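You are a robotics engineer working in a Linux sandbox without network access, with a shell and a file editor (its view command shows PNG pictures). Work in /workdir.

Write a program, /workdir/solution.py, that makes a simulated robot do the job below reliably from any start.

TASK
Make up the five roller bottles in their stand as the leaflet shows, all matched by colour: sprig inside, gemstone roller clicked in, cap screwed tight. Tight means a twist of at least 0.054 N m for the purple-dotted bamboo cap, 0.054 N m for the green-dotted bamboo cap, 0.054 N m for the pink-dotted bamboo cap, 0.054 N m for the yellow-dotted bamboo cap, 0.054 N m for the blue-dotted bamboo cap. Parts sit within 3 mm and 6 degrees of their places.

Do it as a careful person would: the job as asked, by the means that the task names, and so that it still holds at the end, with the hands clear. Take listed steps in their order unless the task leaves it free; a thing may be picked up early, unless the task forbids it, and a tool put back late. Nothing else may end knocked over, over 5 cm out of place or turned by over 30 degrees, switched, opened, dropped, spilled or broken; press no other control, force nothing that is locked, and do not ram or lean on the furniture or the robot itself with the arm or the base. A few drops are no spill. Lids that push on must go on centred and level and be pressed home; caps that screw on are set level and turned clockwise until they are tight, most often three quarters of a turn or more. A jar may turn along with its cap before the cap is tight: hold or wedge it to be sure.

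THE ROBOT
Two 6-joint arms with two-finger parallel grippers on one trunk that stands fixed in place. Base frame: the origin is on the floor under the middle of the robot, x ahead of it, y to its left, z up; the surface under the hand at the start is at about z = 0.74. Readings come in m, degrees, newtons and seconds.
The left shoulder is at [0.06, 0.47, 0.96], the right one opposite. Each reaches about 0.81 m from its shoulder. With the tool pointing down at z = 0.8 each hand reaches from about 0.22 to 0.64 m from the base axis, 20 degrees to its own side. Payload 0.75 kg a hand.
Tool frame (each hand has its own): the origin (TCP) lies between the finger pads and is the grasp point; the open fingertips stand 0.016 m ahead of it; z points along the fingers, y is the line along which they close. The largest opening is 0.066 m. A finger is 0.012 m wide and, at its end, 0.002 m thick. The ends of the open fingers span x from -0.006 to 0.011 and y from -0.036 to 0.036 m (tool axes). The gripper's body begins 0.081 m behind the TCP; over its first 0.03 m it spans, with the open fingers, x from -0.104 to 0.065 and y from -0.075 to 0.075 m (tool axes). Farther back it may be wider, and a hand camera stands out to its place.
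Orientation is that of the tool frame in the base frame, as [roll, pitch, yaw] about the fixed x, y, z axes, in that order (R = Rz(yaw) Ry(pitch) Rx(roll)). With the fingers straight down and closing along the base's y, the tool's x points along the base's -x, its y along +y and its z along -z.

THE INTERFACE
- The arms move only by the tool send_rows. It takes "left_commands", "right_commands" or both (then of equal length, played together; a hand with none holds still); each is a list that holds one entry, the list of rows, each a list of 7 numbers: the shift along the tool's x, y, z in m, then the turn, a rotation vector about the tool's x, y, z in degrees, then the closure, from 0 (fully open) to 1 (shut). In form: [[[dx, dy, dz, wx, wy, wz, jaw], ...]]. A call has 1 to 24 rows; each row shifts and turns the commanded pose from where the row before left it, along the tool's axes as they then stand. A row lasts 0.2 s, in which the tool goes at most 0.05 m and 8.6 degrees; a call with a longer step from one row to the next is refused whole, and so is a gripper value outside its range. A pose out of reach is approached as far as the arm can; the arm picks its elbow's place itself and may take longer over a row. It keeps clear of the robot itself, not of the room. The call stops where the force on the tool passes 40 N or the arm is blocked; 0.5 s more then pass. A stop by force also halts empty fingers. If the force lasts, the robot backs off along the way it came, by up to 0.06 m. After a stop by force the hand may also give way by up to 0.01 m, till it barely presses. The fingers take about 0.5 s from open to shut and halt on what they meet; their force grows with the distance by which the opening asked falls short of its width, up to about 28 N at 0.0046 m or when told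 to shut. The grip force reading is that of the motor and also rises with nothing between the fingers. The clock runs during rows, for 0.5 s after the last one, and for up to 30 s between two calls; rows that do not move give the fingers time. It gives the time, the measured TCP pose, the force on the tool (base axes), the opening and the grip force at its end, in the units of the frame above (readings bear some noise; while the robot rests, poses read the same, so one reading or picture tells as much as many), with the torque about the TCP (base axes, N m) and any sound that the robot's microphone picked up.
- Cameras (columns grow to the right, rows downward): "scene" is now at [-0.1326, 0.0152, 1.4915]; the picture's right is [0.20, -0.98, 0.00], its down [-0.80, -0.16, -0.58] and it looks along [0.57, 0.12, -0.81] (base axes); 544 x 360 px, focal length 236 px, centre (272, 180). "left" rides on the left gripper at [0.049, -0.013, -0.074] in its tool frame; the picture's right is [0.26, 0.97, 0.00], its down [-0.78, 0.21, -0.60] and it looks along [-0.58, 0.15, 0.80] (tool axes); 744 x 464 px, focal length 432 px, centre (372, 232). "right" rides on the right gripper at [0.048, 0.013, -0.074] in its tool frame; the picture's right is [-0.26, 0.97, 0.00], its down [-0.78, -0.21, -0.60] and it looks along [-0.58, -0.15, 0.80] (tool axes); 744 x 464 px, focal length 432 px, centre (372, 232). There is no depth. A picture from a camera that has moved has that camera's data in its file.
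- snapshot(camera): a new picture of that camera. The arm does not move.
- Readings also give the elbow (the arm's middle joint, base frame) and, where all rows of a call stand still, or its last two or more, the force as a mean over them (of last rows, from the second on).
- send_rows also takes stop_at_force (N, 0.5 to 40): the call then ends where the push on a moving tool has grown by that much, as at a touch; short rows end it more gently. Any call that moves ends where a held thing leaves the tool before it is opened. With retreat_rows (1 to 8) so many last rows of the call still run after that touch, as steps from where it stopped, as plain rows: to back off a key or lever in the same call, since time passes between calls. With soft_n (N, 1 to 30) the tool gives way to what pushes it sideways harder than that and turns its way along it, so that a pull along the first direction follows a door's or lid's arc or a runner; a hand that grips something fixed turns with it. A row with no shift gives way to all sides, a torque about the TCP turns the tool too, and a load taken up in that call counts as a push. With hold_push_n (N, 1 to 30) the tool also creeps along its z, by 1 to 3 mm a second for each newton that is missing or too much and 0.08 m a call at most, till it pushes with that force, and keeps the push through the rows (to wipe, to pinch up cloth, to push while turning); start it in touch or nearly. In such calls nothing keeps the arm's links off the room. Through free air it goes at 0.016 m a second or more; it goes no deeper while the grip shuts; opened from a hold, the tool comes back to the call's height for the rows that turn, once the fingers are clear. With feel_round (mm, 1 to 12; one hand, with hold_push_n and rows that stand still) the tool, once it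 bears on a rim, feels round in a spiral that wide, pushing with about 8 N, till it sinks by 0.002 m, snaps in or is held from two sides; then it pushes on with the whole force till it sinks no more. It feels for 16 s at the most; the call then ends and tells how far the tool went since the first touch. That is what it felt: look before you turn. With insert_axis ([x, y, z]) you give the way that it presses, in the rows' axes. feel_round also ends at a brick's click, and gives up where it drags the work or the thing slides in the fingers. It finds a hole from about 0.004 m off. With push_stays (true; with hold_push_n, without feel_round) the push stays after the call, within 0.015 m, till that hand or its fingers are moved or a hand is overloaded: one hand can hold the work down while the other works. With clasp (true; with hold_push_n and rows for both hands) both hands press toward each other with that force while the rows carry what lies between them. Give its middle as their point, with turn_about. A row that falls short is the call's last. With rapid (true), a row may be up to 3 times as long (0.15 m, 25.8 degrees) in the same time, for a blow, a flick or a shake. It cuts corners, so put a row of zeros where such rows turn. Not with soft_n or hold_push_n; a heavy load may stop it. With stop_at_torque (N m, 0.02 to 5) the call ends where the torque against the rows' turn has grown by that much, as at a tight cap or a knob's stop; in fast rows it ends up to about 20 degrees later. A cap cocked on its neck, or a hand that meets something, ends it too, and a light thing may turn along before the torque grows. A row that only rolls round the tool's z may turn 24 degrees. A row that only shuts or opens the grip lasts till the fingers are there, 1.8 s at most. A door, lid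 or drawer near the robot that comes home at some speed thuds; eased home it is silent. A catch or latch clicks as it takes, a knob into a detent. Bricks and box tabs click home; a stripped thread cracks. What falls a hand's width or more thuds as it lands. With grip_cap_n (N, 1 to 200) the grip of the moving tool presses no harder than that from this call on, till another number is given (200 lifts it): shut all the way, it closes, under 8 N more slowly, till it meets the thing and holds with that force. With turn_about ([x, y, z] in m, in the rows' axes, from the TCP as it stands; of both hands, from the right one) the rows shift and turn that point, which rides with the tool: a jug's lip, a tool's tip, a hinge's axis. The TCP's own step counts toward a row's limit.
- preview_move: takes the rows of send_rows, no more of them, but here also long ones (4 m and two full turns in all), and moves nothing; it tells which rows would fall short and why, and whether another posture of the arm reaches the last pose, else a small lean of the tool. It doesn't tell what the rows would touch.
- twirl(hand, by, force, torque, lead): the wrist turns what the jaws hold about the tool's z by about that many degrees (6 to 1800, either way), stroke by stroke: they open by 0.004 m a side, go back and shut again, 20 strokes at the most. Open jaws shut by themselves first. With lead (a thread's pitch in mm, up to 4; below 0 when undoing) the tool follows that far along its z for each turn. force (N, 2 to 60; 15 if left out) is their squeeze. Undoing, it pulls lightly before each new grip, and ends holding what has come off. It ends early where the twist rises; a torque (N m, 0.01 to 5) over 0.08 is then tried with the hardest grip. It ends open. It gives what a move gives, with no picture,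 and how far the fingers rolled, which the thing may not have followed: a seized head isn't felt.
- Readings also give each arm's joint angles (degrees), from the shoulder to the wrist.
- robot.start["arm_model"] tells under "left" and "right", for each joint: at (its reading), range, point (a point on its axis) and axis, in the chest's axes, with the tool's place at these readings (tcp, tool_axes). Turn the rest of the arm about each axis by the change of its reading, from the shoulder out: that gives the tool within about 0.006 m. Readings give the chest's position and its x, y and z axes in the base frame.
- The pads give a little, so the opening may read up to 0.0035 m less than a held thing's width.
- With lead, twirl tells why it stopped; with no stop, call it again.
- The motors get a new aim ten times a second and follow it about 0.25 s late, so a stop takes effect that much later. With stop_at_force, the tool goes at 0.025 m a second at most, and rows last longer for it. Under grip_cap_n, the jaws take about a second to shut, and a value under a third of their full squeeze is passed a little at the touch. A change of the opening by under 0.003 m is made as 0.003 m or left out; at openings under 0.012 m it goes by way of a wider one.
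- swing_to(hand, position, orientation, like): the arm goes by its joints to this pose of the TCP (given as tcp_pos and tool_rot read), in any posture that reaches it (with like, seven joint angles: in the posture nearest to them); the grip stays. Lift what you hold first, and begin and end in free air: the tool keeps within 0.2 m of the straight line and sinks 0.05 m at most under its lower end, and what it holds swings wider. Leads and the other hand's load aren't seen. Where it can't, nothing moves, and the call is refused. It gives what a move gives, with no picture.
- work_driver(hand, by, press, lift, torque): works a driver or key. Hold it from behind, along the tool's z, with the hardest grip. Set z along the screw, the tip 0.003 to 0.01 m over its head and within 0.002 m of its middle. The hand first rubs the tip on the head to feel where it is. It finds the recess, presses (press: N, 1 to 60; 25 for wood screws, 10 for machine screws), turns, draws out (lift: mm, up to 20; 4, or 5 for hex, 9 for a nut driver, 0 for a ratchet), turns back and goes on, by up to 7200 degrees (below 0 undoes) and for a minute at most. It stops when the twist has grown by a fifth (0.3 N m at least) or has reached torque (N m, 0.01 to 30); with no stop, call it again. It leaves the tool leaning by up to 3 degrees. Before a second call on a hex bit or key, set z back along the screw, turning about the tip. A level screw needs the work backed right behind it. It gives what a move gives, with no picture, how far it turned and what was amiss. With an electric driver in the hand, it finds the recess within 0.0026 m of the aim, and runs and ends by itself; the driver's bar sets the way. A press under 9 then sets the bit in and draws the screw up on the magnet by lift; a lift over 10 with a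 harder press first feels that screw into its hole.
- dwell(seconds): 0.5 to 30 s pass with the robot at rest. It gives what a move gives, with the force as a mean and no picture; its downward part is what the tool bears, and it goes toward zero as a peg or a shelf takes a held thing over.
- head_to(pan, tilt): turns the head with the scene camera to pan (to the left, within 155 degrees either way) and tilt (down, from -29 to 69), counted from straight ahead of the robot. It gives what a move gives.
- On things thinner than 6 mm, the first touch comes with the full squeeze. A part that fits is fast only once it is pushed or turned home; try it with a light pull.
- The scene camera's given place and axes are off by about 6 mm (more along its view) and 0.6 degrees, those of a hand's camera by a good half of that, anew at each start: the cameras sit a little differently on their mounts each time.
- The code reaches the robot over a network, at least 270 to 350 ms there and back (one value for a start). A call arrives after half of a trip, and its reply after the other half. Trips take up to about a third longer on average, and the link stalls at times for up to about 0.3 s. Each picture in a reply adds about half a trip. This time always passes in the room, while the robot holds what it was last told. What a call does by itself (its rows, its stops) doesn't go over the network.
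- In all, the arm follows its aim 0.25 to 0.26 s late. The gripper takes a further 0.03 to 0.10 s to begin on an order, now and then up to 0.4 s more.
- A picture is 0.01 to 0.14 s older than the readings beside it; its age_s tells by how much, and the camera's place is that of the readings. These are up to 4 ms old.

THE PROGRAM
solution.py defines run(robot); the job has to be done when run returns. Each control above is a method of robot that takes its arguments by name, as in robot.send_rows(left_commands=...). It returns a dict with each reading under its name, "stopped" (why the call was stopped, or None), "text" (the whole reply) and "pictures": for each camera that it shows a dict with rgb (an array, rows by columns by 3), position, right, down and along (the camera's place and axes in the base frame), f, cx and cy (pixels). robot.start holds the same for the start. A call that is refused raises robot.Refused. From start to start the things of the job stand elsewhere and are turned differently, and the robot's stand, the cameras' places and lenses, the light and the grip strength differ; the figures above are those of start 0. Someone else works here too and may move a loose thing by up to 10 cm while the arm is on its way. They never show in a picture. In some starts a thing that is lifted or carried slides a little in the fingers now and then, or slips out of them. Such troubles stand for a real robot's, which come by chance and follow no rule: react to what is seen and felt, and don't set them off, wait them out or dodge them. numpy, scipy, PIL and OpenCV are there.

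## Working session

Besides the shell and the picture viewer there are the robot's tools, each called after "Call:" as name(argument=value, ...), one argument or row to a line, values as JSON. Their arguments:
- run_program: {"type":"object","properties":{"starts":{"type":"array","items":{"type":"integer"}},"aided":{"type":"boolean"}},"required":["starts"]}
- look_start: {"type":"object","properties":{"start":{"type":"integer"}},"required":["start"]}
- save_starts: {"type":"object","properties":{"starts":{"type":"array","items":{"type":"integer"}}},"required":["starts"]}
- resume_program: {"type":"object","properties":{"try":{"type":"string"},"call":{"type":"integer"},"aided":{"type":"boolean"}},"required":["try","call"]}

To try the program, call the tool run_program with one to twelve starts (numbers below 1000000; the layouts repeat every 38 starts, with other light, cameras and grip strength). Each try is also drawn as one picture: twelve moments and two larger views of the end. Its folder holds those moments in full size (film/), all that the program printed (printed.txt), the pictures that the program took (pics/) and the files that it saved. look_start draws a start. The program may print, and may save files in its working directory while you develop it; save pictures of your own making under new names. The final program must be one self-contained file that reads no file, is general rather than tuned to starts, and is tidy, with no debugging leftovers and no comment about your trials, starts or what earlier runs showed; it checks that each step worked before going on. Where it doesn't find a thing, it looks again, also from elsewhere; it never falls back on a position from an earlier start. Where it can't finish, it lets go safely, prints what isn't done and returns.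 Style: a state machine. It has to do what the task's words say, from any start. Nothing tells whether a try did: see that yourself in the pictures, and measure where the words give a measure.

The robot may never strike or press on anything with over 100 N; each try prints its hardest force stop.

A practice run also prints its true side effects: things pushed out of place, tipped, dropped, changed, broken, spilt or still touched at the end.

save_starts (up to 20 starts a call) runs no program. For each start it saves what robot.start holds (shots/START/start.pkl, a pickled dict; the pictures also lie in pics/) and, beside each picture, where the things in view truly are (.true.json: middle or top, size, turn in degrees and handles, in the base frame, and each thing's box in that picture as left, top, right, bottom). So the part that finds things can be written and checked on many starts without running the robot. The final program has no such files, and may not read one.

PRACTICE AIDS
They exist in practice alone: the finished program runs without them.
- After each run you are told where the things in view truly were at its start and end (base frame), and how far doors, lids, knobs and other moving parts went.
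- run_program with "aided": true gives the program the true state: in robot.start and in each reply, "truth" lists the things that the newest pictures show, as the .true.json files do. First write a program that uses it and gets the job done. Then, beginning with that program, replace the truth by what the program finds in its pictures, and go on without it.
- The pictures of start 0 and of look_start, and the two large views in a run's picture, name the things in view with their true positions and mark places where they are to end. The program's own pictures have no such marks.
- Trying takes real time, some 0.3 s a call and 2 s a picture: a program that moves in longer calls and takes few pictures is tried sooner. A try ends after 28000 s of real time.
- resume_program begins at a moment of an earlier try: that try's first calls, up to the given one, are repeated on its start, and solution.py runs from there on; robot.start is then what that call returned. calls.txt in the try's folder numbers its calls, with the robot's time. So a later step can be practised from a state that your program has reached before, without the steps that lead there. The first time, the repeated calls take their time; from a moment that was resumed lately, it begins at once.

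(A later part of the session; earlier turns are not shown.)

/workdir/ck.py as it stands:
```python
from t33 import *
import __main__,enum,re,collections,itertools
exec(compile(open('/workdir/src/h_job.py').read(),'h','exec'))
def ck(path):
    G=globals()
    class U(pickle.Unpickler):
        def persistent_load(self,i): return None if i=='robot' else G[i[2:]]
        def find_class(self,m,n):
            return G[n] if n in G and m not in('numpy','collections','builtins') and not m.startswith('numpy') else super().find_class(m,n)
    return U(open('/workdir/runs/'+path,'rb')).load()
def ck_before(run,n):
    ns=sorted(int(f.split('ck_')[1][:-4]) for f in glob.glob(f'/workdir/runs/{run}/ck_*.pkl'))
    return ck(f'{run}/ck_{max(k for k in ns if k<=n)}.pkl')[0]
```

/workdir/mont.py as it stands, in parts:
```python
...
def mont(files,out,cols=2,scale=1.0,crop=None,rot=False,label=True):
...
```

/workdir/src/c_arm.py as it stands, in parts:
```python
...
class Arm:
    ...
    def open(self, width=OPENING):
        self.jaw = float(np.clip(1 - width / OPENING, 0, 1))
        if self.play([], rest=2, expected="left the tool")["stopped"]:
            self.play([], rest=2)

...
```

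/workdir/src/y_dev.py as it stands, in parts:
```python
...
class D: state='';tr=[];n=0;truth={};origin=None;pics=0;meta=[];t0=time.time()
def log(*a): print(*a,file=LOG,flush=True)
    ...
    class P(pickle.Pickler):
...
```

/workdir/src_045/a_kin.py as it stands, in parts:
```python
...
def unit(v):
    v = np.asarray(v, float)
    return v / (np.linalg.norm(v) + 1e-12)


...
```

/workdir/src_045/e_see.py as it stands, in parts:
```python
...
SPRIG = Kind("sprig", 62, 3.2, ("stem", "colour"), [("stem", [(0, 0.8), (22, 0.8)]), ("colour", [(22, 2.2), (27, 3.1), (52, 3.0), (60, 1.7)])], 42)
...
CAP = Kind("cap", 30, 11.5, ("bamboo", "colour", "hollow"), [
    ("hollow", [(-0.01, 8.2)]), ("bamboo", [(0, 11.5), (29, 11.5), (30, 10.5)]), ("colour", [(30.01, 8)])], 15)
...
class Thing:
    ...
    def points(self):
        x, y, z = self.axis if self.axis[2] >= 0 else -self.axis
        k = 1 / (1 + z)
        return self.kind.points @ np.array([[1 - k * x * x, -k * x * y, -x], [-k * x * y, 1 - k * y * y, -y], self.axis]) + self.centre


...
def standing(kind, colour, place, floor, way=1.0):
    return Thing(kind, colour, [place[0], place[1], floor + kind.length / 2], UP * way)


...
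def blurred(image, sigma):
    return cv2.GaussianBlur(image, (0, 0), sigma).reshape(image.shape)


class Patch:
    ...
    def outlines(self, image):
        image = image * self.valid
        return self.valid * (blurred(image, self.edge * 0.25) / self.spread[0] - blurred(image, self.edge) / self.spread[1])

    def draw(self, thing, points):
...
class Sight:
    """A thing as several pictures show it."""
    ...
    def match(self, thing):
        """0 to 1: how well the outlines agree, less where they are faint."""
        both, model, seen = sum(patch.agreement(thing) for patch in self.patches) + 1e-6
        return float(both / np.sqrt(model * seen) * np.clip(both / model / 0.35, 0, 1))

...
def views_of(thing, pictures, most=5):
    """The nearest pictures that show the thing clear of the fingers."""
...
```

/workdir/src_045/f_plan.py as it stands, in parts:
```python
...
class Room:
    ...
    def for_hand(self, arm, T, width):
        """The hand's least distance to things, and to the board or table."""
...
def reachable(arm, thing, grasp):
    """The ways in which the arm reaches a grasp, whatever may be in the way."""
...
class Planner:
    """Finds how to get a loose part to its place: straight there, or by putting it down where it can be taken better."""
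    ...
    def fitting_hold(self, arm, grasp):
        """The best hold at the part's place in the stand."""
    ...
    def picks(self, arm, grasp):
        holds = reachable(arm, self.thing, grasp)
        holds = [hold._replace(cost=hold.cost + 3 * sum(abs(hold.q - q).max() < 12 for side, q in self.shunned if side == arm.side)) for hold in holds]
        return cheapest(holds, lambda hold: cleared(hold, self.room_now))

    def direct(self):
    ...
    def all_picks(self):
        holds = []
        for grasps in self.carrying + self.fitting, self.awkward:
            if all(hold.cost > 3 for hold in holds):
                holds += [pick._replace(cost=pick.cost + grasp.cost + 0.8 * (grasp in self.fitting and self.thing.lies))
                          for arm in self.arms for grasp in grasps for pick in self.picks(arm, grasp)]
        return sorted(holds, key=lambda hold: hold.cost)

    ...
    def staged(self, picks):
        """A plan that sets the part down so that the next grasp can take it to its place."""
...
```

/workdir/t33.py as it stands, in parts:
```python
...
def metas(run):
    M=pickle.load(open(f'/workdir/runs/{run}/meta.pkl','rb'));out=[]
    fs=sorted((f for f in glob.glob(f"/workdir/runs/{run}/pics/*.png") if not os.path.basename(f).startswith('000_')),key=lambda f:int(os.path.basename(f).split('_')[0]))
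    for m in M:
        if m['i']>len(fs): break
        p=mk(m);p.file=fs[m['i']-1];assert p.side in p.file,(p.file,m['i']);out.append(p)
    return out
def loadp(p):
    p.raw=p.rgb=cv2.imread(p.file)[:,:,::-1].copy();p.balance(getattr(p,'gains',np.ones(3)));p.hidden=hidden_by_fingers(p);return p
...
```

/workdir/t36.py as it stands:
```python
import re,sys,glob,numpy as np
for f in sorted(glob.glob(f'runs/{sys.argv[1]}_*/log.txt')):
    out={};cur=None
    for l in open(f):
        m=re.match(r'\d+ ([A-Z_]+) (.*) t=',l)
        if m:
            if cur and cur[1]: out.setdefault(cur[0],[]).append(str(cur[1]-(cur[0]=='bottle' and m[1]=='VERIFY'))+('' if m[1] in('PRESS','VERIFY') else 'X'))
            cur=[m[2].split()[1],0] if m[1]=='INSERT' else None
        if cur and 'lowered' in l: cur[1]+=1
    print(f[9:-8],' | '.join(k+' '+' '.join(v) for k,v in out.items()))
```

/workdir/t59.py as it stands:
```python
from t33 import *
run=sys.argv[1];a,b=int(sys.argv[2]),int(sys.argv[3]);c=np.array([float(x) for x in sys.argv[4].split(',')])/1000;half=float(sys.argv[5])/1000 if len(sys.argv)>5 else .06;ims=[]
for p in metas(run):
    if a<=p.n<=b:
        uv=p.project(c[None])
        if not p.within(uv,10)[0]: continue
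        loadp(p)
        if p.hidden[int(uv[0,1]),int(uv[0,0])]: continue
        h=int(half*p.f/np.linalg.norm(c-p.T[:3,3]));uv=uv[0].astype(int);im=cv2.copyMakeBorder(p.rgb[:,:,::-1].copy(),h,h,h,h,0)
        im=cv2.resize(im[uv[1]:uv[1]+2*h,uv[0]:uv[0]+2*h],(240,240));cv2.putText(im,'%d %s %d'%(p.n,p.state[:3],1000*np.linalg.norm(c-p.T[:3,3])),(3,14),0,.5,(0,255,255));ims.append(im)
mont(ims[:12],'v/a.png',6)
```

View /workdir/v/b.png

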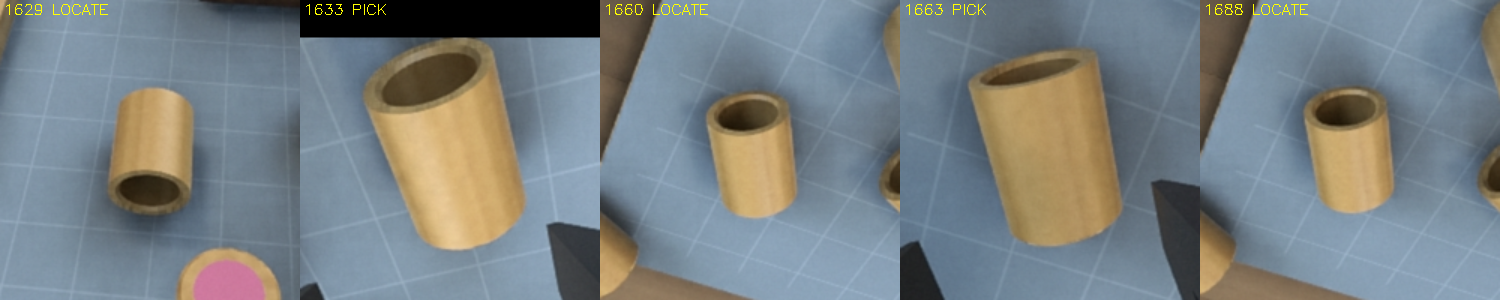

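View /workdir/v/a.png

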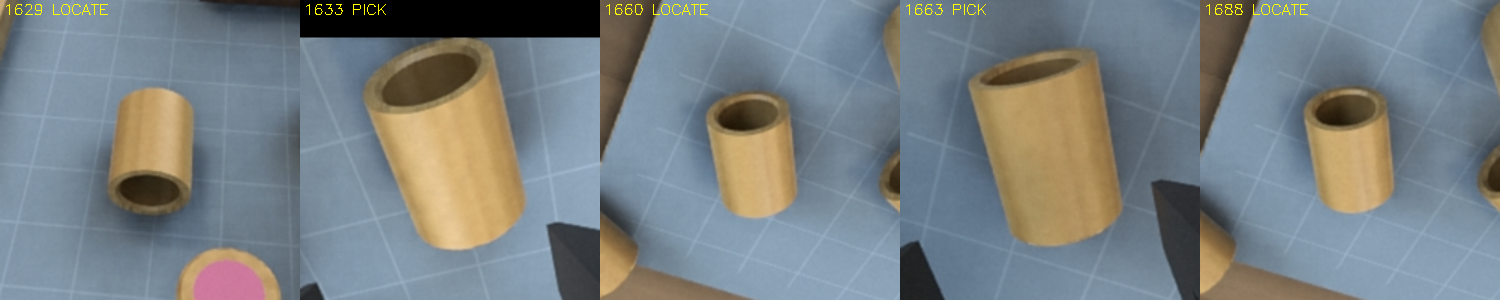

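```bash
cd /workdir; sed -i 's/        if not p.within(uv,10)\[0\]: continue/        if not (10<uv[0,0]<734 and 10<uv[0,1]<454): continue/' t59.py; python t59.py 046_start23 0 64 174,196,28 65; cp v/a.png v/b.png;  python t59.py 046_start23 0 64 95,-220,15 35
```

```text
(no output)
```

View /workdir/v/b.png

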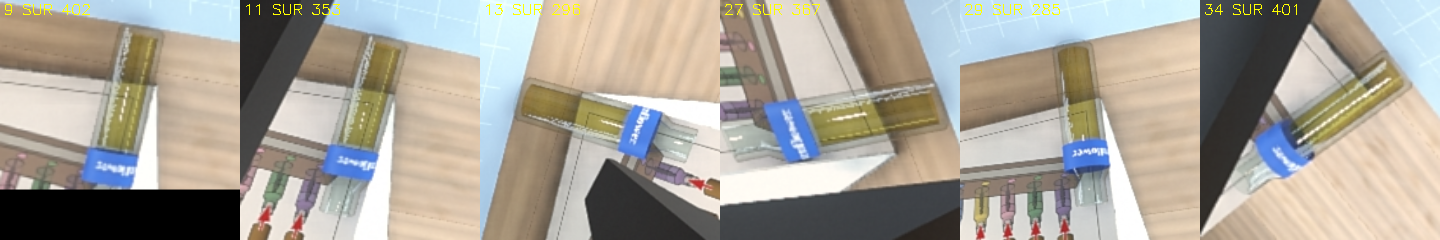

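View /workdir/v/a.png

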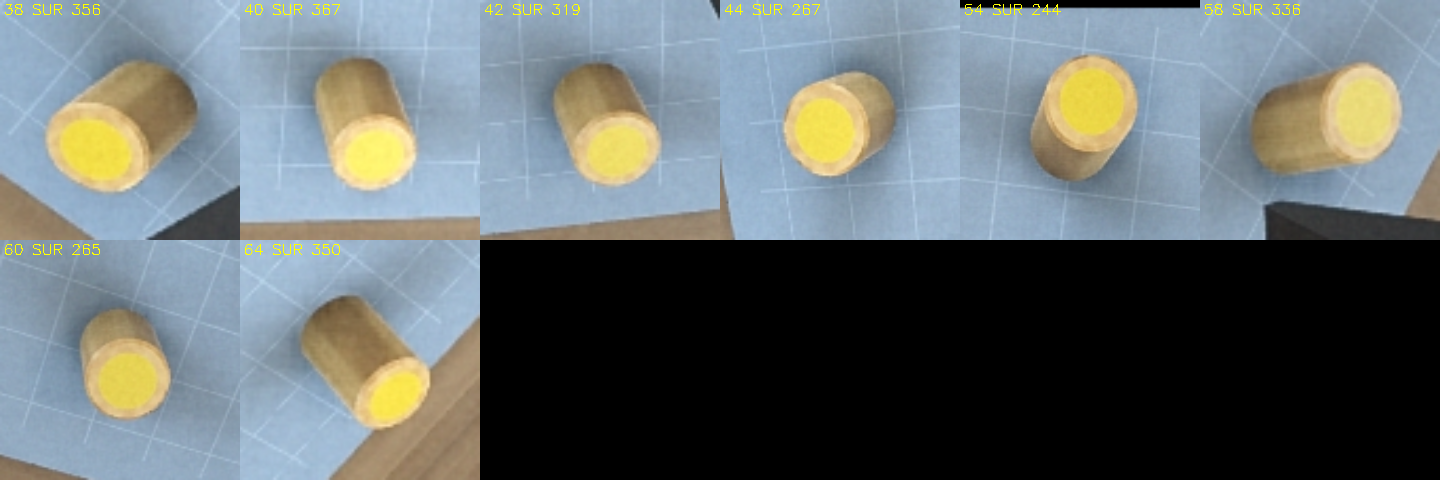

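```bash
cd /workdir; grep -n "pink roller" runs/046_start10/log.txt | cut -c1-140 | head -24; sed -n 262,272p runs/046_start10/log.txt | cut -c1-140;  echo; sed -n '190,215p' runs/046_start1037/log.txt | cut -c1-200; grep -n "purple sprig" runs/046_start1037/log.txt | awk -F: '$1>215' | cut -c1-140 | head -30
```

```text
17:63   seen pink roller [-174.6 -179.8 -1.8] [ 6.3 -7.7 -0.7] m 0.69  err [0.4 0.2 0.2] tilt 94
227:721   seen pink roller [-174.6 -179.9 -1.8] [ 6.3 -7.8 -0.7] m 0.66  err [0.4 0.1 0.2] tilt 94
265:796 LOCATE pink roller t=1128
266:801   seen pink roller [-174.5 -179.7 -1.8] [ 6.3 -7.7 -0.7] m 0.90  err [0.5 0.3 0.2] tilt 94
267:801 PLAN pink roller t=1133
269:801 PICK pink roller t=1134
270:805   seen pink roller [-170.4 -178.6 -1.8] [ 7.8 -6.2 -0.7] m 0.00  err [49.6 -76.6 0.2] tilt 94
272:805 RECOVER pink roller t=1139
413:1235 VERIFY pink roller t=1704
416:1240   seen pink roller [45.8 -3.2 105.0] [ 0.  0. 10.] m 0.08  err [265.8 98.8 107.0] tilt 94 (old)
417:1240   height pink roller None
420:1243   seen pink roller [45.6 -1.7 110.7] [ 0.  0. 10.] m 0.01  err [265.6 100.3 112.7] tilt 94 (old)
421:1243   height pink roller None
424:1250   seen pink roller [46.9 -2.9 112.7] [ 0.  0. 10.] m 0.05  err [266.9 99.1 114.7] tilt 94 (old)
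425:1250   height pink roller None
426:1250 SURVEY pink roller t=1717
435:1309 VERIFY pink roller t=1802
438:1312   seen pink roller [45.6 -1.5 104.7] [ 0.  0. 10.] m 0.08  err [265.6 100.5 106.7] tilt 94 (old)
439:1312   height pink roller None
442:1315   seen pink roller [45.1 -3.6 113.4] [ 0.  0. 10.] m 0.04  err [265.1 98.4 115.4] tilt 94 (old)
443:1315   height pink roller None
446:1322   seen pink roller [45.2 -0.7 93.1] [ 0.  0. 10.] m 0.07  err [265.2 101.3 95.1] tilt 94 (old)
447:1322   height pink roller None
448:1322 SURVEY pink roller t=1816
796   seen yellow bottle [45.7 -49.0 50.0] [ 0.  0. 10.] m 0.58  err [0.7 -1.0 -0.0] tilt 0
796   seen yellow roller [45.8 -48.9 96.9] [ 0.  0. 10.] m 0.66  err [0.8 -0.9 -0.1] tilt 0
796   height yellow roller 85.9
796 LOCATE pink roller t=1128
801   seen pink roller [-174.5 -179.7 -1.8] [ 6.3 -7.7 -0.7] m 0.90  err [0.5 0.3 0.2] tilt 94
801 PLAN pink roller t=1133
  plan ('4.0', 'r90/1+0 q3=108 q5=38', 'open 23.6', 'r90/1+0 q3=92 q5=44', '[-110.0 -140.0 7.2]', False)
801 PICK pink roller t=1134
805   seen pink roller [-170.4 -178.6 -1.8] [ 7.8 -6.2 -0.7] m 0.00  err [49.6 -76.6 0.2] tilt 94
805  TROUBLE it isn't where it was | w 23.6 [-171.5 -182.6 58.4] [ 51.2  24.4 108.1   6.2  46.1 -84.9]
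805 RECOVER pink roller t=1139

502   seen purple sprig [-73.1 245.5 31.0] [ 0.  0. 10.] m 0.68  err [1.9 1.5 -0.0] tilt 0
502 PLAN purple sprig t=700
  plan ('0.0', 'l25/0+105 q3=106 q5=66', 'open 16.0', 'l25/0-27 q3=95 q5=35', '[46.2 91.6 91.0]', True)
502 PICK purple sprig t=701
505   seen purple sprig [-76.6 248.1 31.0] [ 0.  0. 10.] m 0.73  err [-1.6 4.1 -0.0] tilt 0
505   seen purple sprig [-74.7 244.2 31.0] [ 0.  0. 10.] m 0.69  err [0.3 0.2 -0.0] tilt 0
535   grip w 6.2 f 2.9 miss [-1.0 -1.4 -0.1] 6.4/1.9 6.6/0.7 7.3/0.1 6.6/0.0 6.4/2.6 6.6/0.1 7.0/0.0 6.6/0.9 6.2/2.9
536  STOP stopped in row 1 (left hand): the held thing left the tool; the commanded pose is now the 
536  TROUBLE stopped in row 1 (left hand): the held thing left the tool; the commanded pose is now the measured one | w 6.6 [-75.1 240.9 65.6] [ 25.3  27.4 105.6 -19.9  68.  143.2]
536 RECOVER purple sprig t=753
537 SET_DOWN purple sprig t=754
541   held m 0.75 moved [-1.0 1.2 1.6] prior  err [-0.7 1.9 0.6] tilt 1 w 6.2 f 2.6
551  STOP stopped in row 1 (left hand): the held thing left the tool; the commanded pose is now the 
551  TROUBLE stopped in row 1 (left hand): the held thing left the tool; the commanded pose is now the measured one | w 6.2 [-74.9 242.4 63.2] [ 25.2  27.3 106.2 -20.3  66.9 143.1]
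551 RECOVER purple sprig t=778
552 SET_DOWN purple sprig t=779
556   held m 0.56 moved [0.6 -2.0 -2.3] prior  err [-1.1 1.4 -2.2] tilt 3 w 6.2 f 2.2
561 LOCATE purple sprig t=792
564   seen purple sprig [-79.3 246.8 31.0] [ 0.  0. 10.] m 0.01  err [0.7 -26.2 10.0] tilt 90
567   seen purple sprig [-80.2 273.5 21.2] [-2.6  9.7  0. ] m 0.71  err [-0.2 0.5 0.2] tilt 90
567 PLAN purple sprig t=798
  plan ('13.5', 'l90/1+0 q3=122 q5=39', 'open 16.0', 'l90/1+0 q3=62 q5=66', '[-50.0 -70.0 3.2]', False)
567 PICK purple sprig t=800
571   seen purple sprig [-80.0 272.8 21.2] [-2.7  9.6  0. ] m 0.74  err [-0.0 -0.2 0.2] tilt 90
571   seen purple sprig [-80.2 272.8 21.2] [-2.6  9.7  0. ] m 0.72  err [-0.2 -0.2 0.2] tilt 90
596   grip w 4.6 f 20.0 miss [-0.2 -0.1 0.4] 6.6/0.9 6.8/0.1 6.4/1.7 6.8/0.5 6.4/1.9 6.6/1.1 6.4/2.3 4.6/20.0
216:597 SET_DOWN purple sprig t=855
218:615 LOCATE purple sprig t=873
219:618   seen purple sprig [-49.7 -70.8 3.2] [-8.6 -5.   0. ] m 0.73  err [0.3 0.2 0.2] tilt 90
220:621   seen purple sprig [-51.8 -71.9 3.2] [-8.7 -5.   0. ] m 0.74  err [-1.8 -0.9 0.2] tilt 90
221:621 PLAN purple sprig t=878
223:621 PICK purple sprig t=880
224:625   seen purple sprig [-51.7 -71.8 3.2] [-8.7 -5.   0. ] m 0.76  err [-1.7 -0.8 0.2] tilt 90
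225:625   seen purple sprig [-51.9 -72.0 3.2] [-8.7 -5.   0. ] m 0.73  err [-1.9 -1.0 0.2] tilt 90
227:648 SET_DOWN purple sprig t=916
229:666 LOCATE purple sprig t=936
230:669   seen purple sprig [-50.3 -105.5 3.2] [ 0.1 10.   0. ] m 0.73  err [-0.3 2.5 0.2] tilt 90
231:672   seen purple sprig [-50.3 -106.9 3.2] [ 0.1 10.   0. ] m 0.72  err [-0.3 1.1 0.2] tilt 90
232:672 PLAN purple sprig t=942
234:672 PICK purple sprig t=943
235:675   seen purple sprig [-50.6 -102.9 3.2] [ 0. 10.  0.] m 0.75  err [-0.6 5.1 0.2] tilt 90
236:675   seen purple sprig [-50.4 -104.8 3.2] [ 0. 10.  0.] m 0.74  err [-0.4 3.2 0.2] tilt 90
238:719 SET_DOWN purple sprig t=1030
240:737 LOCATE purple sprig t=1050
241:740   seen purple sprig [-50.3 -71.2 3.2] [-8.6 -5.1  0. ] m 0.74  err [0.7 0.8 0.2] tilt 90
242:743   seen purple sprig [-51.4 -71.7 3.2] [-8.6 -5.1  0. ] m 0.75  err [-0.4 0.3 0.2] tilt 90
243:743 PLAN purple sprig t=1056
245:743 PICK purple sprig t=1057
246:746   seen purple sprig [-51.9 -71.7 3.2] [-8.6 -5.1  0. ] m 0.75  err [-0.9 0.3 0.2] tilt 90
247:746   seen purple sprig [-50.9 -71.4 3.2] [-8.6 -5.1  0. ] m 0.74  err [0.1 0.6 0.2] tilt 90
251:773 SET_DOWN purple sprig t=1120
253:790 LOCATE purple sprig t=1138
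254:793   seen purple sprig [-48.6 -104.5 3.2] [ 0.1 10.   0. ] m 0.70  err [0.4 0.5 0.2] tilt 90
255:796   seen purple sprig [-48.5 -102.1 3.2] [ 0.1 10.   0. ] m 0.71  err [0.5 2.9 0.2] tilt 90
256:796 PLAN purple sprig t=1145
258:796 PICK purple sprig t=1146
```

```bash
cd /workdir; for f in runs/046_start*/log.txt; do grep -B6 "grip w.*/" $f | grep "PICK.*sprig\|grip w.*/" | sed 's/t=.*//; s/miss \[.*\]//; s/PICK//; s/sprig//; s/grip//' | paste - - | awk -v s=$(echo $f | sed 's/.*start//; s/.log.txt//') '{printf "%s %s w%s f%s n%d |", s,$2,$5,$7,NF-7; for(i=(NF>11?NF-3:8);i<NF;i++) printf " %s",$i; print ""}'; done | sort -k2,2 -s | cut -c1-70 | column -c 200; sed -n '190,206p' runs/046_start13/log.txt | cut -c1-180
```

```text
492   seen purple sprig [-73.6 245.4 31.0] [ 0.  0. 10.] m 0.67  err [1.4 1.4 -0.0] tilt 0
492 PLAN purple sprig t=735
  plan ('0.0', 'l25/0-135 q3=107 q5=63', 'open 16.0', 'l25/0-40 q3=95 q5=35', '[48.9 92.1 91.0]', True)
492 PICK purple sprig t=735
496   seen purple sprig [-76.0 242.5 31.0] [ 0.  0. 10.] m 0.74  err [-1.0 -1.5 -0.0] tilt 0
496   seen purple sprig [-74.7 244.0 31.0] [ 0.  0. 10.] m 0.69  err [0.3 -0.0 -0.0] tilt 0
512   grip w 5.4 f 20.1 miss [0.7 -0.0 1.7] 7.0/0.5 6.7/1.5 6.5/2.9 5.4/20.1
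513 INSERT purple sprig t=765
516   held m 0.00 moved [-0.5 -0.4 -0.2] prior  err [122.2 -152.5 116.5] tilt 5 (old) w 7.0 f 0.0
516  TROUBLE it slipped out of the fingers | w 7.0 [47.3 93.7 181.6] [ 28.1  20.8  90.6   1.6  44.3 -18.9]
516 RECOVER purple sprig t=769
520 SURVEY purple sprig t=773
578   seen purple sprig [-71.5 246.5 31.0] [ 0.  0. 10.] m 0.67  err [1.5 1.5 -0.0] tilt 5
578   seen a roller [-23.8 -341.7 -1.8] [-2.6 -9.6 -0.7] m 0.85  err [0.2 0.3 0.2] tilt 94 (old) lapis 
578   seen purple roller [-135.6 155.5 7.2] [ 2.5  9.7 -0.7] m 0.82  err [0.4 0.5 0.2] tilt 94
578   seen a roller [-73.4 23.0 7.2] [ 0.9  9.9 -0.7] m 0.82  err [0.6 -0.0 0.2] tilt 94 (old) rose q
578   seen green roller [-140.8 -333.0 -1.8] [ 7.9 -6.  -0.7] m 0.80  err [0.2 0.0 0.2] tilt 94bash: column: command not found
```

```bash
cd /workdir; cat > t60.py <<'EOF'
import re,glob,sys,collections
R=collections.defaultdict(list)
for f in sorted(sum((glob.glob(f'runs/{r}_start*/log.txt') for r in sys.argv[1:]),[])):
    for l in open(f):
        m=re.match(r'\d+ PICK (\w+) sprig',l)
        if m: c=m[1]
        m=re.match(r'\d+\s+grip w ([\d.]+) f ([\d.-]+) miss \[.*?\] (.*/.*)',l)
        if m: R[c].append('%s/%s(%d)'%(m[1],m[2],len(m[3].split())))
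for c in R: print(c,' '.join(R[c]))
EOF
python t60.py 046; grep -h "^ *[0-9]*  *grip w" runs/031_start*/log.txt | awk '$4<8' | cut -c1-30 | awk '{printf "%s/%s ",$4,$6}'; grep -n "sprig" src_031/h_job.py src_031/c_arm.py | head
```

```text
yellow 6.1/1.5(6) 6.1/2.3(7) 6.1/1.8(3) 6.2/1.2(2) 6.2/1.1(1) 6.3/1.6(3) 6.3/1.0(7) 6.2/2.0(4) 6.0/0.8(7) 6.1/1.5(8) 6.3/1.6(3) 6.3/2.8(1)
pink 6.1/1.7(7) 6.3/0.8(1) 6.1/2.2(7) 5.9/1.9(6) 6.2/2.2(4) 6.3/2.9(1) 4.4/17.6(4) 6.2/1.3(6) 6.2/2.0(1) 4.3/19.6(9) 6.0/1.3(5) 6.3/2.0(1)
blue 6.1/2.2(6) 6.3/1.2(1) 6.1/2.2(6) 5.9/2.9(8) 6.2/1.5(5) 5.9/2.7(6) 6.2/1.8(2) 6.2/1.9(1) 6.1/2.8(4) 6.0/2.9(11) 5.9/1.4(10)
green 4.9/16.7(6) 5.0/18.5(10) 6.1/2.6(5) 4.8/19.5(6) 6.2/2.3(2) 6.3/3.4(4) 6.1/3.1(10) 6.2/2.1(3) 6.2/1.9(1) 6.1/2.9(8) 4.7/24.6(9) 6.3/2.8(1)
purple 6.1/18.4(1) 5.0/16.9(6) 6.1/25.7(4) 6.2/2.9(9) 4.6/20.0(8) 6.2/2.8(7) 6.2/2.2(12) 6.2/3.2(8) 6.2/1.9(7) 6.2/2.8(8) 11.4/0.0(12) 6.2/2.7(6) 5.4/20.1(4) 6.2/1.8(4) 6.3/2.2(10) 6.3/2.9(4) 4.6/22.8(10) 4.4/25.7(11) 4.6/20.0(6) 5.2/23.6(6) 5.6/0.8(4)
5.0/7.1 5.6/6.6 4.5/6.5 5.6/6.6 5.2/6.2 5.3/6.3 5.3/6.7 5.7/6.1 6.1/4.3 6.1/6.5 5.6/5.8 5.4/6.5 5.6/6.1 5.8/6.3 5.8/5.7 5.7/7.1 5.7/7.3 5.3/7.0 5.1/6.8 5.3/7.2 5.2/7.5 4.7/6.6 5.2/4.5 4.4/7.4 5.7/6.7 5.7/6.9 4.4/7.0 2.8/7.6 4.2/7.4 3.2/7.1 2.8/7.5 5.6/7.5 5.6/7.5 5.1/6.9 5.5/7.7 4.3/7.3 4.7/7.1 5.5/7.9 6.1/3.1 5.5/5.5 5.5/6.4 5.8/5.8 5.8/6.1 0.0/25.5 4.9/7.2 5.3/6.7 4.9/7.0 4.9/7.8 5.6/7.4 5.9/6.7 src_031/h_job.py:168:        """The leaflet's order: all bottles, all sprigs, all rollers, all caps; of each, the hardest to reach first."""
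```

```bash
cd /workdir; grep -n "  plan" runs/046_start1037/log.txt | awk -F: '$1>205 && $1<300' | cut -c1-150; ls runs/046_start1037 | tr '\n' ' '; cat > t61.py <<'EOF'
from ck import *
j=ck_before('046_start1037',800);w=j.world
t=[t for t in w.loose if t.kind is SPRIG][0];print(t,t.centre,t.axis,j.failures)
for c,ax in (([-51.8,-71.9,3.2],[-8.7,-5,0]),([-50.3,-106.9,3.2],[0.1,10,0])):
    t.centre=np.array(c)/1000;t.axis=unit(ax);P=Planner(w,j.arms,t,[])
    for arm in j.arms:
        for g in P.fitting:
            r=reachable(arm,t,g);pk=P.picks(arm,g);f=P.fitting_hold(arm,g)
            if r: print(arm.side,g.lean,g.roll,'reach %.1f'%r[0].cost,r[0].q.round(),[round(x*1000,1) for x in P.room_now.for_hand(arm,r[0].T,0.016)],pk and '%.1f'%pk[0].cost,f and '%.1f'%f.cost)
    d=P.direct();s=P.staged(P.all_picks()[:14]);print(d and d.cost,s and s.cost)
EOF
python t61.py
```

```text
211:  plan ('13.5', 'l90/1+0 q3=122 q5=39', 'open 16.0', 'l90/1+0 q3=62 q5=66', '[-50.0 -70.0 3.2]', False)
222:  plan ('11.2', 'l90/0+0 q3=62 q5=65', 'open 16.0', 'l90/0+0 q3=53 q5=70', '[-50.0 -105.0 3.2]', False)
233:  plan ('10.6', 'l90/0+0 q3=53 q5=70', 'open 16.0', 'l90/0+0 q3=62 q5=65', '[-50.0 -70.0 3.2]', False)
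244:  plan ('11.2', 'l90/0+0 q3=62 q5=65', 'open 16.0', 'l90/0+0 q3=53 q5=70', '[-50.0 -105.0 3.2]', False)
257:  plan ('10.6', 'l90/0+0 q3=54 q5=70', 'open 16.0', 'l90/0+0 q3=62 q5=65', '[-50.0 -70.0 3.2]', False)
268:  plan ('10.7', 'l90/0+0 q3=62 q5=66', 'open 16.0', 'l90/0+0 q3=73 q5=60', '[-80.0 -70.0 3.2]', False)
281:  plan ('11.2', 'l90/0+0 q3=72 q5=61', 'open 16.0', 'l90/0+0 q3=53 q5=70', '[-50.0 -105.0 3.2]', False)
292:  plan ('11.3', 'l90/1+0 q3=70 q5=62', 'open 16.0', 'l90/1+0 q3=72 q5=61', '[-50.0 -35.0 3.2]', False)
calls.txt ck_1072.pkl ck_108.pkl ck_1153.pkl ck_1226.pkl ck_1305.pkl ck_1309.pkl ck_1313.pkl ck_1317.pkl ck_146.pkl ck_1501.pkl ck_1667.pkl ck_1826.pkl ck_184.pkl ck_1978.pkl ck_1990.pkl ck_228.pkl ck_268.pkl ck_337.pkl ck_387.pkl ck_444.pkl ck_499.pkl ck_561.pkl ck_64.pkl ck_737.pkl ck_790.pkl ck_839.pkl ck_895.pkl ck_939.pkl ck_984.pkl ck_987.pkl film film.png log.txt meta.pkl pics printed.txt solution.py purple sprig [-0.05 -0.11  0.  ] [0. 1. 0.] Counter({'moving purple sprig': 5, 'purple sprig': 4})
left 35 180 reach 0.2 [ 68.  62.  62. -56.  78. 123.] [np.float64(0.2), np.float64(-2.6)] [] 2.0
left 45 0 reach 0.1 [ 66.  59.  65. -48.  72. -61.] [np.float64(-2.0), np.float64(-2.5)] [] 1.0
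left 45 180 reach 0.1 [ 65.  58.  65. -48.  72. 118.] [np.float64(3.1), np.float64(-2.5)] [] 2.5
left 55 0 reach 0.1 [ 63.  55.  66. -38.  68. -68.] [np.float64(1.3), np.float64(-2.1)] [] 1.4
left 55 180 reach 0.1 [ 62.  55.  67. -38.  67. 111.] [np.float64(4.8), np.float64(-2.1)] [] 2.9
left 65 0 reach 0.0 [ 60.  53.  67. -28.  64. -77.] [np.float64(4.8), np.float64(-1.6)] [] 1.6
left 65 180 reach 0.0 [ 59.  53.  67. -28.  64. 103.] [np.float64(4.8), np.float64(-1.6)] [] 3.4
right 15 0 reach 0.2 [ 67.  60.  87.  53. -50. 153.] [np.float64(-5.5), np.float64(-69.9)] [] None
right 15 180 reach 0.2 [ 67.  59.  88.  53. -50. -27.] [np.float64(-3.8), np.float64(-30.2)] [] None
right 25 0 reach 0.2 [ 66.  56.  88.  62. -39. 144.] [np.float64(-2.5), np.float64(-46.3)] [] None
right 25 180 reach 0.2 [ 66.  55.  87.  63. -38. -37.] [np.float64(-3.8), np.float64(-13.0)] [] None
right 35 0 reach 0.4 [ 65.  53.  85.  80. -29. 126.] [np.float64(-1.8), np.float64(-21.0)] [] None
right 35 180 reach 0.4 [ 64.  52.  85.  82. -28. -57.] [np.float64(0.2), np.float64(-2.6)] [] None
right 45 0 reach 0.3 [ 63.  51.  81. -68.  26. -86.] [np.float64(-2.0), np.float64(-2.5)] [] None
right 45 180 reach 0.3 [ 63.  51.  79. -66.  26.  91.] [np.float64(3.1), np.float64(-2.5)] [] None
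right 55 0 reach 0.1 [  61.   52.   73.  -36.   31. -119.] [np.float64(1.3), np.float64(-2.1)] [] None
right 55 180 reach 0.1 [ 61.  53.  71. -34.  32.  58.] [np.float64(4.8), np.float64(-2.1)] [] None
right 65 0 reach 0.0 [  59.   55.   63.  -16.   43. -139.] [np.float64(4.8), np.float64(-1.6)] [] None
right 65 180 reach 0.0 [ 59.  56.  60. -15.  44.  40.] [np.float64(4.8), np.float64(-1.6)] [] None
None None
left 15 0 reach 0.3 [  30.   58.   93.  -70.  -62. -152.] [np.float64(-24.0), np.float64(-78.9)] [] 0.4
left 15 180 reach 0.3 [ 30.  57.  94. -71. -61.  29.] [np.float64(-24.0), np.float64(-39.2)] [] 1.9
left 25 0 reach 0.4 [  31.   53.   95.  -78.  -51. -144.] [np.float64(-23.9), np.float64(-55.3)] [] 0.0
left 25 180 reach 0.4 [ 32.  52.  95. -78. -51.  37.] [np.float64(-10.4), np.float64(-22.0)] [] 1.5
left 35 0 reach 0.5 [  33.   49.   94.  -89.  -42. -133.] [np.float64(-13.8), np.float64(-30.0)] [] 0.5
left 35 180 reach 0.5 [ 34.  48.  94. -89. -42.  49.] [np.float64(-4.2), np.float64(-4.2)] [] 2.0
left 45 0 reach 0.3 [36. 46. 92. 74. 38. 65.] [np.float64(1.6), np.float64(-3.9)] [] 1.0
left 45 180 reach 0.3 [  36.   46.   91.   73.   38. -113.] [np.float64(1.6), np.float64(-2.5)] [] 2.5
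left 55 0 reach 0.2 [39. 45. 88. 52. 37. 88.] [np.float64(1.6), np.float64(-2.1)] [] 1.4
left 55 180 reach 0.2 [ 39.  45.  86.  51.  37. -90.] [np.float64(1.6), np.float64(-2.1)] [] 2.9
left 65 0 reach 0.1 [ 41.  46.  81.  30.  41. 110.] [np.float64(2.3), np.float64(-1.6)] [] 1.6
left 65 180 reach 0.1 [ 42.  46.  80.  30.  42. -68.] [np.float64(2.2), np.float64(-1.6)] [] 3.4
None None
```

```bash
cd /workdir; cat t44.py; cat > t62.py <<'EOF'
from t33 import *
ms=metas('046_start23');ps=[loadp(p) for p in ms if p.n<=64]
t=standing(CAP,'yellow',[0.095,-0.220],0.0);v=views_of(t,ps,4);S=Sight(v,t,fine=False);ims=[]
for c in ('yellow',None):
  t.colour=c;S=Sight(v,t,fine=False);print(c,S.match(t))
  for pa in S.patches:
    m=pa.outlines(pa.draw(t,t.points()));near=blurred(abs(m),pa.edge*0.7)>0.03;e=pa.evidence
    print([(round(float((m*e)[...,k].sum()),1),round(float((m*m)[...,k].sum()),1),round(float((e*e*near)[...,k].sum()),1)) for k in range(3)])
    if c: ims+=[cv2.resize(pa.rgb[:,:,::-1],(180,180))]+[cv2.resize(cv2.cvtColor(np.clip(128+250*e[...,k],0,255).astype(np.uint8),cv2.COLOR_GRAY2BGR),(180,180)) for k in range(3)]
mont(ims,'v/a.png',8)
EOF
python t62.py; sed -n 634,641p runs/046_start23/log.txt | cut -c1-150
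```

```text
from t42 import *
WORK_AREA = ((-0.21, -0.41), (0.23, 0.43))
RUNS=sorted(os.path.basename(d) for r in('031','044') for d in glob.glob(f'runs/{r}_start*') if '031_start8' not in d)
def get(run):
    ps=[loadp(p) for p in metas(run)[:24] if p.state=='SURVEY'];f=f'runs/{run}/recal.pkl'
    if not os.path.exists(f):
        C={}
        for p in ps:
            if p.side not in C: C[p.side]=Calibration(p.side,pose(np.eye(3),p.origin+[0.008,-0.006,0]),inverse(forward(p.side,p.q))@p.given)
            C[p.side].learn(p,p.q)
        pickle.dump({s:(c.x,c.gains,c.board,c.given_mount) for s,c in C.items()},open(f,'wb'))
    for s,(x,g,b,m) in pickle.load(open(f,'rb')).items():
        c=Calibration(s,b,m);c.use(x)
        for p in ps:
            if p.side==s: p.tool=c.tool(p.q);p.T=p.tool@c.mount;p.balance(g);p.hidden=hidden_by_fingers(p)
    return ps
def one(run):
    cv2.setNumThreads(1);ps=get(run);T=truths(ps);out=[];t0=time.time();leaf=find_leaflet(ps)
    for kind in KINDS:
        for th,m in find_all(kind,list(COLOURS),ps,WORK_AREA,leaf):
            c=[t for t in T if t[0] is kind and np.linalg.norm(t[2]-th.centre)<0.004]
            col=th.colour or colour_of(th,ps)
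            out.append((kind.name,col,m,bool(c) and col in(None,c[0][1]),th.centre*1000,c and np.linalg.norm(c[0][2]-th.centre)*1000))
    miss=[(t[0].name,t[1],t[2]*1000) for t in T if t[0] in KINDS and not any(o[3] and o[0]==t[0].name and np.linalg.norm(o[4]-t[2]*1000)<4 for o in out)]
    return run,out,miss,time.time()-t0,find_stand(ps,WORK_AREA) is not None
if __name__=='__main__':
    import multiprocessing as mp
    KINDS=[globals()[a] for a in sys.argv[1:]]
    R=mp.Pool(2).map(one,RUNS,1)
    for k in KINDS:
        g=sorted((round(o[2],2),r[0][9:],str(o[1])) for r in R for o in r[1] if o[0]==k.name and o[3]);b=sorted(((round(o[2],2),r[0][9:],o[1],o[4].round().astype(int).tolist()) for r in R for o in r[1] if o[0]==k.name and not o[3]),key=lambda x:-x[0])
        print(k.name,'good',len(g),'median %.2f'%g[len(g)//2][0],g[:5],'err',np.percentile([o[5] for r in R for o in r[1] if o[0]==k.name and o[3]],[50,95,100]));print('   false',b[:5])
    print('miss',[(r[0][9:],m[0],m[1],m[2].round().astype(int).tolist()) for r in R for m in r[2]]);print('time',np.mean([r[3] for r in R]),'no stand',[r[0] for r in R if not r[4]])
yellow 0.3071015477180481
[(15.5, 73.5, 29.5), (21.0, 25.1, 21.9), (0.0, 0.0, 0.0)]
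[(10.0, 68.6, 27.5), (15.2, 23.8, 15.1), (0.0, 0.0, 0.0)]
[(8.9, 70.4, 26.2), (17.6, 24.6, 20.0), (0.0, 0.0, 0.0)]
[(5.7, 67.3, 25.3), (7.4, 23.0, 4.9), (0.0, 0.0, 0.0)]
None 0.3071989119052887
[(15.5, 73.5, 29.5), (21.0, 25.1, 21.9), (0.0, 0.0, 0.0)]
[(10.0, 68.6, 27.5), (15.2, 23.8, 15.1), (0.0, 0.0, 0.0)]
[(8.9, 70.4, 26.2), (17.6, 24.6, 20.1), (0.0, 0.0, 0.0)]
[(5.7, 67.3, 25.3), (7.4, 23.0, 4.9), (0.0, 0.0, 0.0)]
1793 LOCATE purple cap t=2486
1797   seen purple cap [59.4 -159.0 11.5] [2.6 9.7 0. ] m 0.79  err [0.4 -0.0 -0.5] tilt 90
1797 PLAN purple cap t=2493
  plan ('4.3', 'r105/0+0 q3=59 q5=56', 'open 33.0', 'r105/0+0 q3=62 q5=61', '[-110.0 -35.0 11.5]', False)
1797 PICK purple cap t=2494
1800   seen purple cap [57.3 -159.6 11.5] [-1.3  9.9  0. ] m 0.01  err [-31.7 25.4 -0.5] tilt 90
1800  TROUBLE it isn't where it was | w 32.6 [59.3 -167.9 72.2] [ 32.7  48.5  61.5   9.   60.3 -45.5]
1800 RECOVER purple cap t=2499
```

View /workdir/v/a.png

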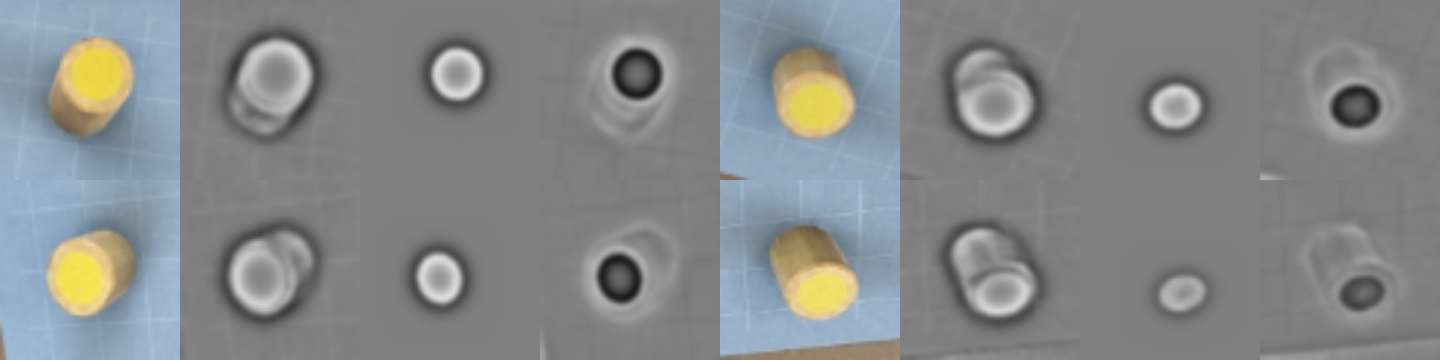

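```bash
cd /workdir; sed -n 78,86p runs/046_start18/log.txt | cut -c1-250; sed -n 280,291p runs/046_start1019/log.txt | cut -c1-250; sed -n 792,806p runs/046_start10/log.txt | cut -c1-200; python t36.py 046 | cut -c1-200
```

```text
192   seen pink bottle [112.9 139.0 44.0] [ 0.  0. 10.] m 0.72  err [0.9 0.0 -0.0] tilt 0
201   grip w 22.2 f 33.2 miss [0.5 -0.6 0.7] 
202 INSERT pink bottle t=342
205   held m 0.77 moved [-1.6 1.1 -14.7] prior  err [1.3 -0.8 15.3] tilt 5 w 22.6 f 33.2
  entry tilt 6 q3 40 seat err [0.4 0.2]
216   lowered [0.0 0.0] z 21.9 1.8/10.3/1 1.6/5.7/0 0.8/2.9/0 1.1/2.7/-1 1.6/3.4/0 0.6/3.0/-0 0.9/-0.6/-0 1.0/-1.2/-1 0.8/-1.4/1 0.9/-3.5/1 0.4/-6.1/6
220   lowered [0.0 0.0] z 21.2 1.9/-6.6/0 4.2/-6.6/3 3.3/-6.9/6 2.2/-6.8/7
220  TROUBLE it doesn't go down | w 22.6 [40.7 4.2 91.5] [48.4 52.9 60.5  1.7 19.   3.1]
220 RECOVER pink bottle t=380
785   seen pink roller [-112.8 -111.2 7.2] [-4.2  9.  -0.7] m 0.67  err [1.2 -3.2 0.2] tilt 94
785   seen pink roller [-114.4 -108.1 7.2] [-4.7  8.8 -0.7] m 0.70  err [-0.4 -0.1 0.2] tilt 94
790   grip w 13.0 f 22.9 miss [-0.2 0.0 0.2] 
791 INSERT pink roller t=1083
797   held m 0.54 moved [-1.0 0.6 -0.2] prior  err [1.2 -0.7 0.2] tilt 1 w 13.0 f 23.2
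  entry tilt 0 q3 78 seat err [-0.4 2.8]
807   lowered [0.0 0.0] z 93.6 1.0/12.5/1 0.8/6.0/1 0.5/3.1/2 0.5/1.1/1 0.6/-0.3/2 1.0/-0.1/2 1.7/-0.0/1 1.8/-0.0/3 3.6/0.2/4 5.1/-0.4/11
816   lowered [1.1 0.8] z 93.4 0.8/9.1/-2 0.6/2.2/1 0.5/1.8/1 0.6/1.3/1 1.1/1.1/2 0.7/-0.4/0 0.8/-0.4/3 2.5/-0.6/6
824   lowered [-1.1 -0.8] z 93.7 0.7/12.0/-2 0.4/6.3/1 0.1/1.6/-0 0.3/1.0/0 1.0/-0.5/1 0.7/-0.6/3 1.5/-0.3/7
837   lowered [-0.8 1.1] z 93.7 0.8/11.1/-1 0.6/3.9/1 0.6/4.6/0 1.4/4.2/1 1.6/2.7/0 1.0/4.3/1 0.7/3.2/-1 0.3/3.4/0 0.2/1.1/2 0.1/0.2/1 0.8/-0.5/4 2.7/-0.3/9
847   lowered [0.8 -1.1] z 93.5 0.9/11.6/-2 0.6/3.3/1 1.0/2.5/-0 1.2/2.1/1 0.9/1.4/-1 1.6/0.6/-0 1.2/-0.5/2 1.5/-0.4/3 3.5/-0.5/10
848  TROUBLE it doesn't go in | w 12.9 [42.4 8.5 132.2] [ 41.9  37.7  76.3  13.9  28.6 153. ]
  stroke left (38, 0, 11)
2563   turned 80 False Mz 0.09 capz 96 bottle -156 tilt 0 rel 275 stand [38.0 -1.0] 0
2574   turned 80 False Mz 0.06 capz 96 bottle 123 tilt 0 rel 275 stand [38.0 -1.0] 0
2584   turned 80 False Mz 0.09 capz 96 bottle 42 tilt 0 rel 275 stand [38.0 -1.0] 0
2595   turned 80 False Mz 0.10 capz 96 bottle -37 tilt 1 rel 275 stand [38.0 -1.0] 0
2606   turned 80 False Mz 0.05 capz 96 bottle -117 tilt 0 rel 275 stand [38.0 0.0] 0
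2617   turned 80 False Mz 0.13 capz 97 bottle 164 tilt 1 rel 275 stand [38.0 -1.0] 0
2628   turned 80 False Mz 0.09 capz 97 bottle 84 tilt 1 rel 275 stand [38.0 -1.0] 0
2629  MOVED goldenrod roller bottle since 2628 [44.0 -48.0 50.0] -> [44.0 -48.0 55.0] 2
2630  MOVED goldenrod roller bottle since 2629 [44.0 -48.0 55.0] -> [45.0 -47.0 50.0] 0
2630 TIGHTEN yellow cap t=4237
2637   tipped 11 -151
2638  STOP stopped in row 3 (left hand): the torque grew by the amount asked; the commanded pose is n
2639   turned 9 True Mz -0.06 capz 97 bottle 76 tilt 10 rel 276 stand [39.0 -1.0] 1
2649   tipped 11 60
start10 bottle 1 1 1 1 1 | sprig 1 1 1 1 1 | roller 3 1 1 1 | cap 1 1 1 1
start1019 bottle 1 1 1 1 1 | sprig 1 1 1 1 1 | roller 1 5X 1 1 1 1 | cap 1 1 1 1 1
start1021 bottle 1 1 1 2 1 | sprig 1 1 1 1 1 | roller 1 1 1 2 1 | cap 1 1 1 1 1
start1037 bottle 1 1 1 1 1 | sprig 1 1 1 1 | roller 1 1 1 1 | cap 1 1 1 1
start13 bottle 1 1 1 1 1 | sprig 1 1 1 1 1 | roller 1 1 1 2 1 | cap 1 1 1 1 1
start18 bottle 1 1 2X 1 1 1 | sprig 1 1 1 1 1 | roller 1 1 1 1 1 | cap 1 1 1 1 1
start23 bottle 1 1 1 1 | sprig 1 1 1 1 | roller 2 1 1 1 | cap 1 1 1
start36 bottle 1 1 1 1 1 | sprig 1 1 1 1 1 | roller 1 1 1 1 1 | cap 1 1 1 1 1
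start4 bottle 1 1 1 1 1 | sprig 1 1 1 1 1 | roller 1 1 1 1 1 | cap 1 1 1 1 1
start7 bottle 1 1 1 1 1 | sprig 1 1 1 1 1 | roller 2 1 2 1 1 | cap 1 1 1 1 1
start8 bottle 1 1 1 1 1 | sprig 1 1 1 1 1 | roller 1 5 1 3 1 | cap 1 1 1 1 1
start9 bottle 1 1 1 1 1 | sprig 1 1 1 1 1 | roller 1 1 2 1 1 | cap 1 1 1 1 1
```

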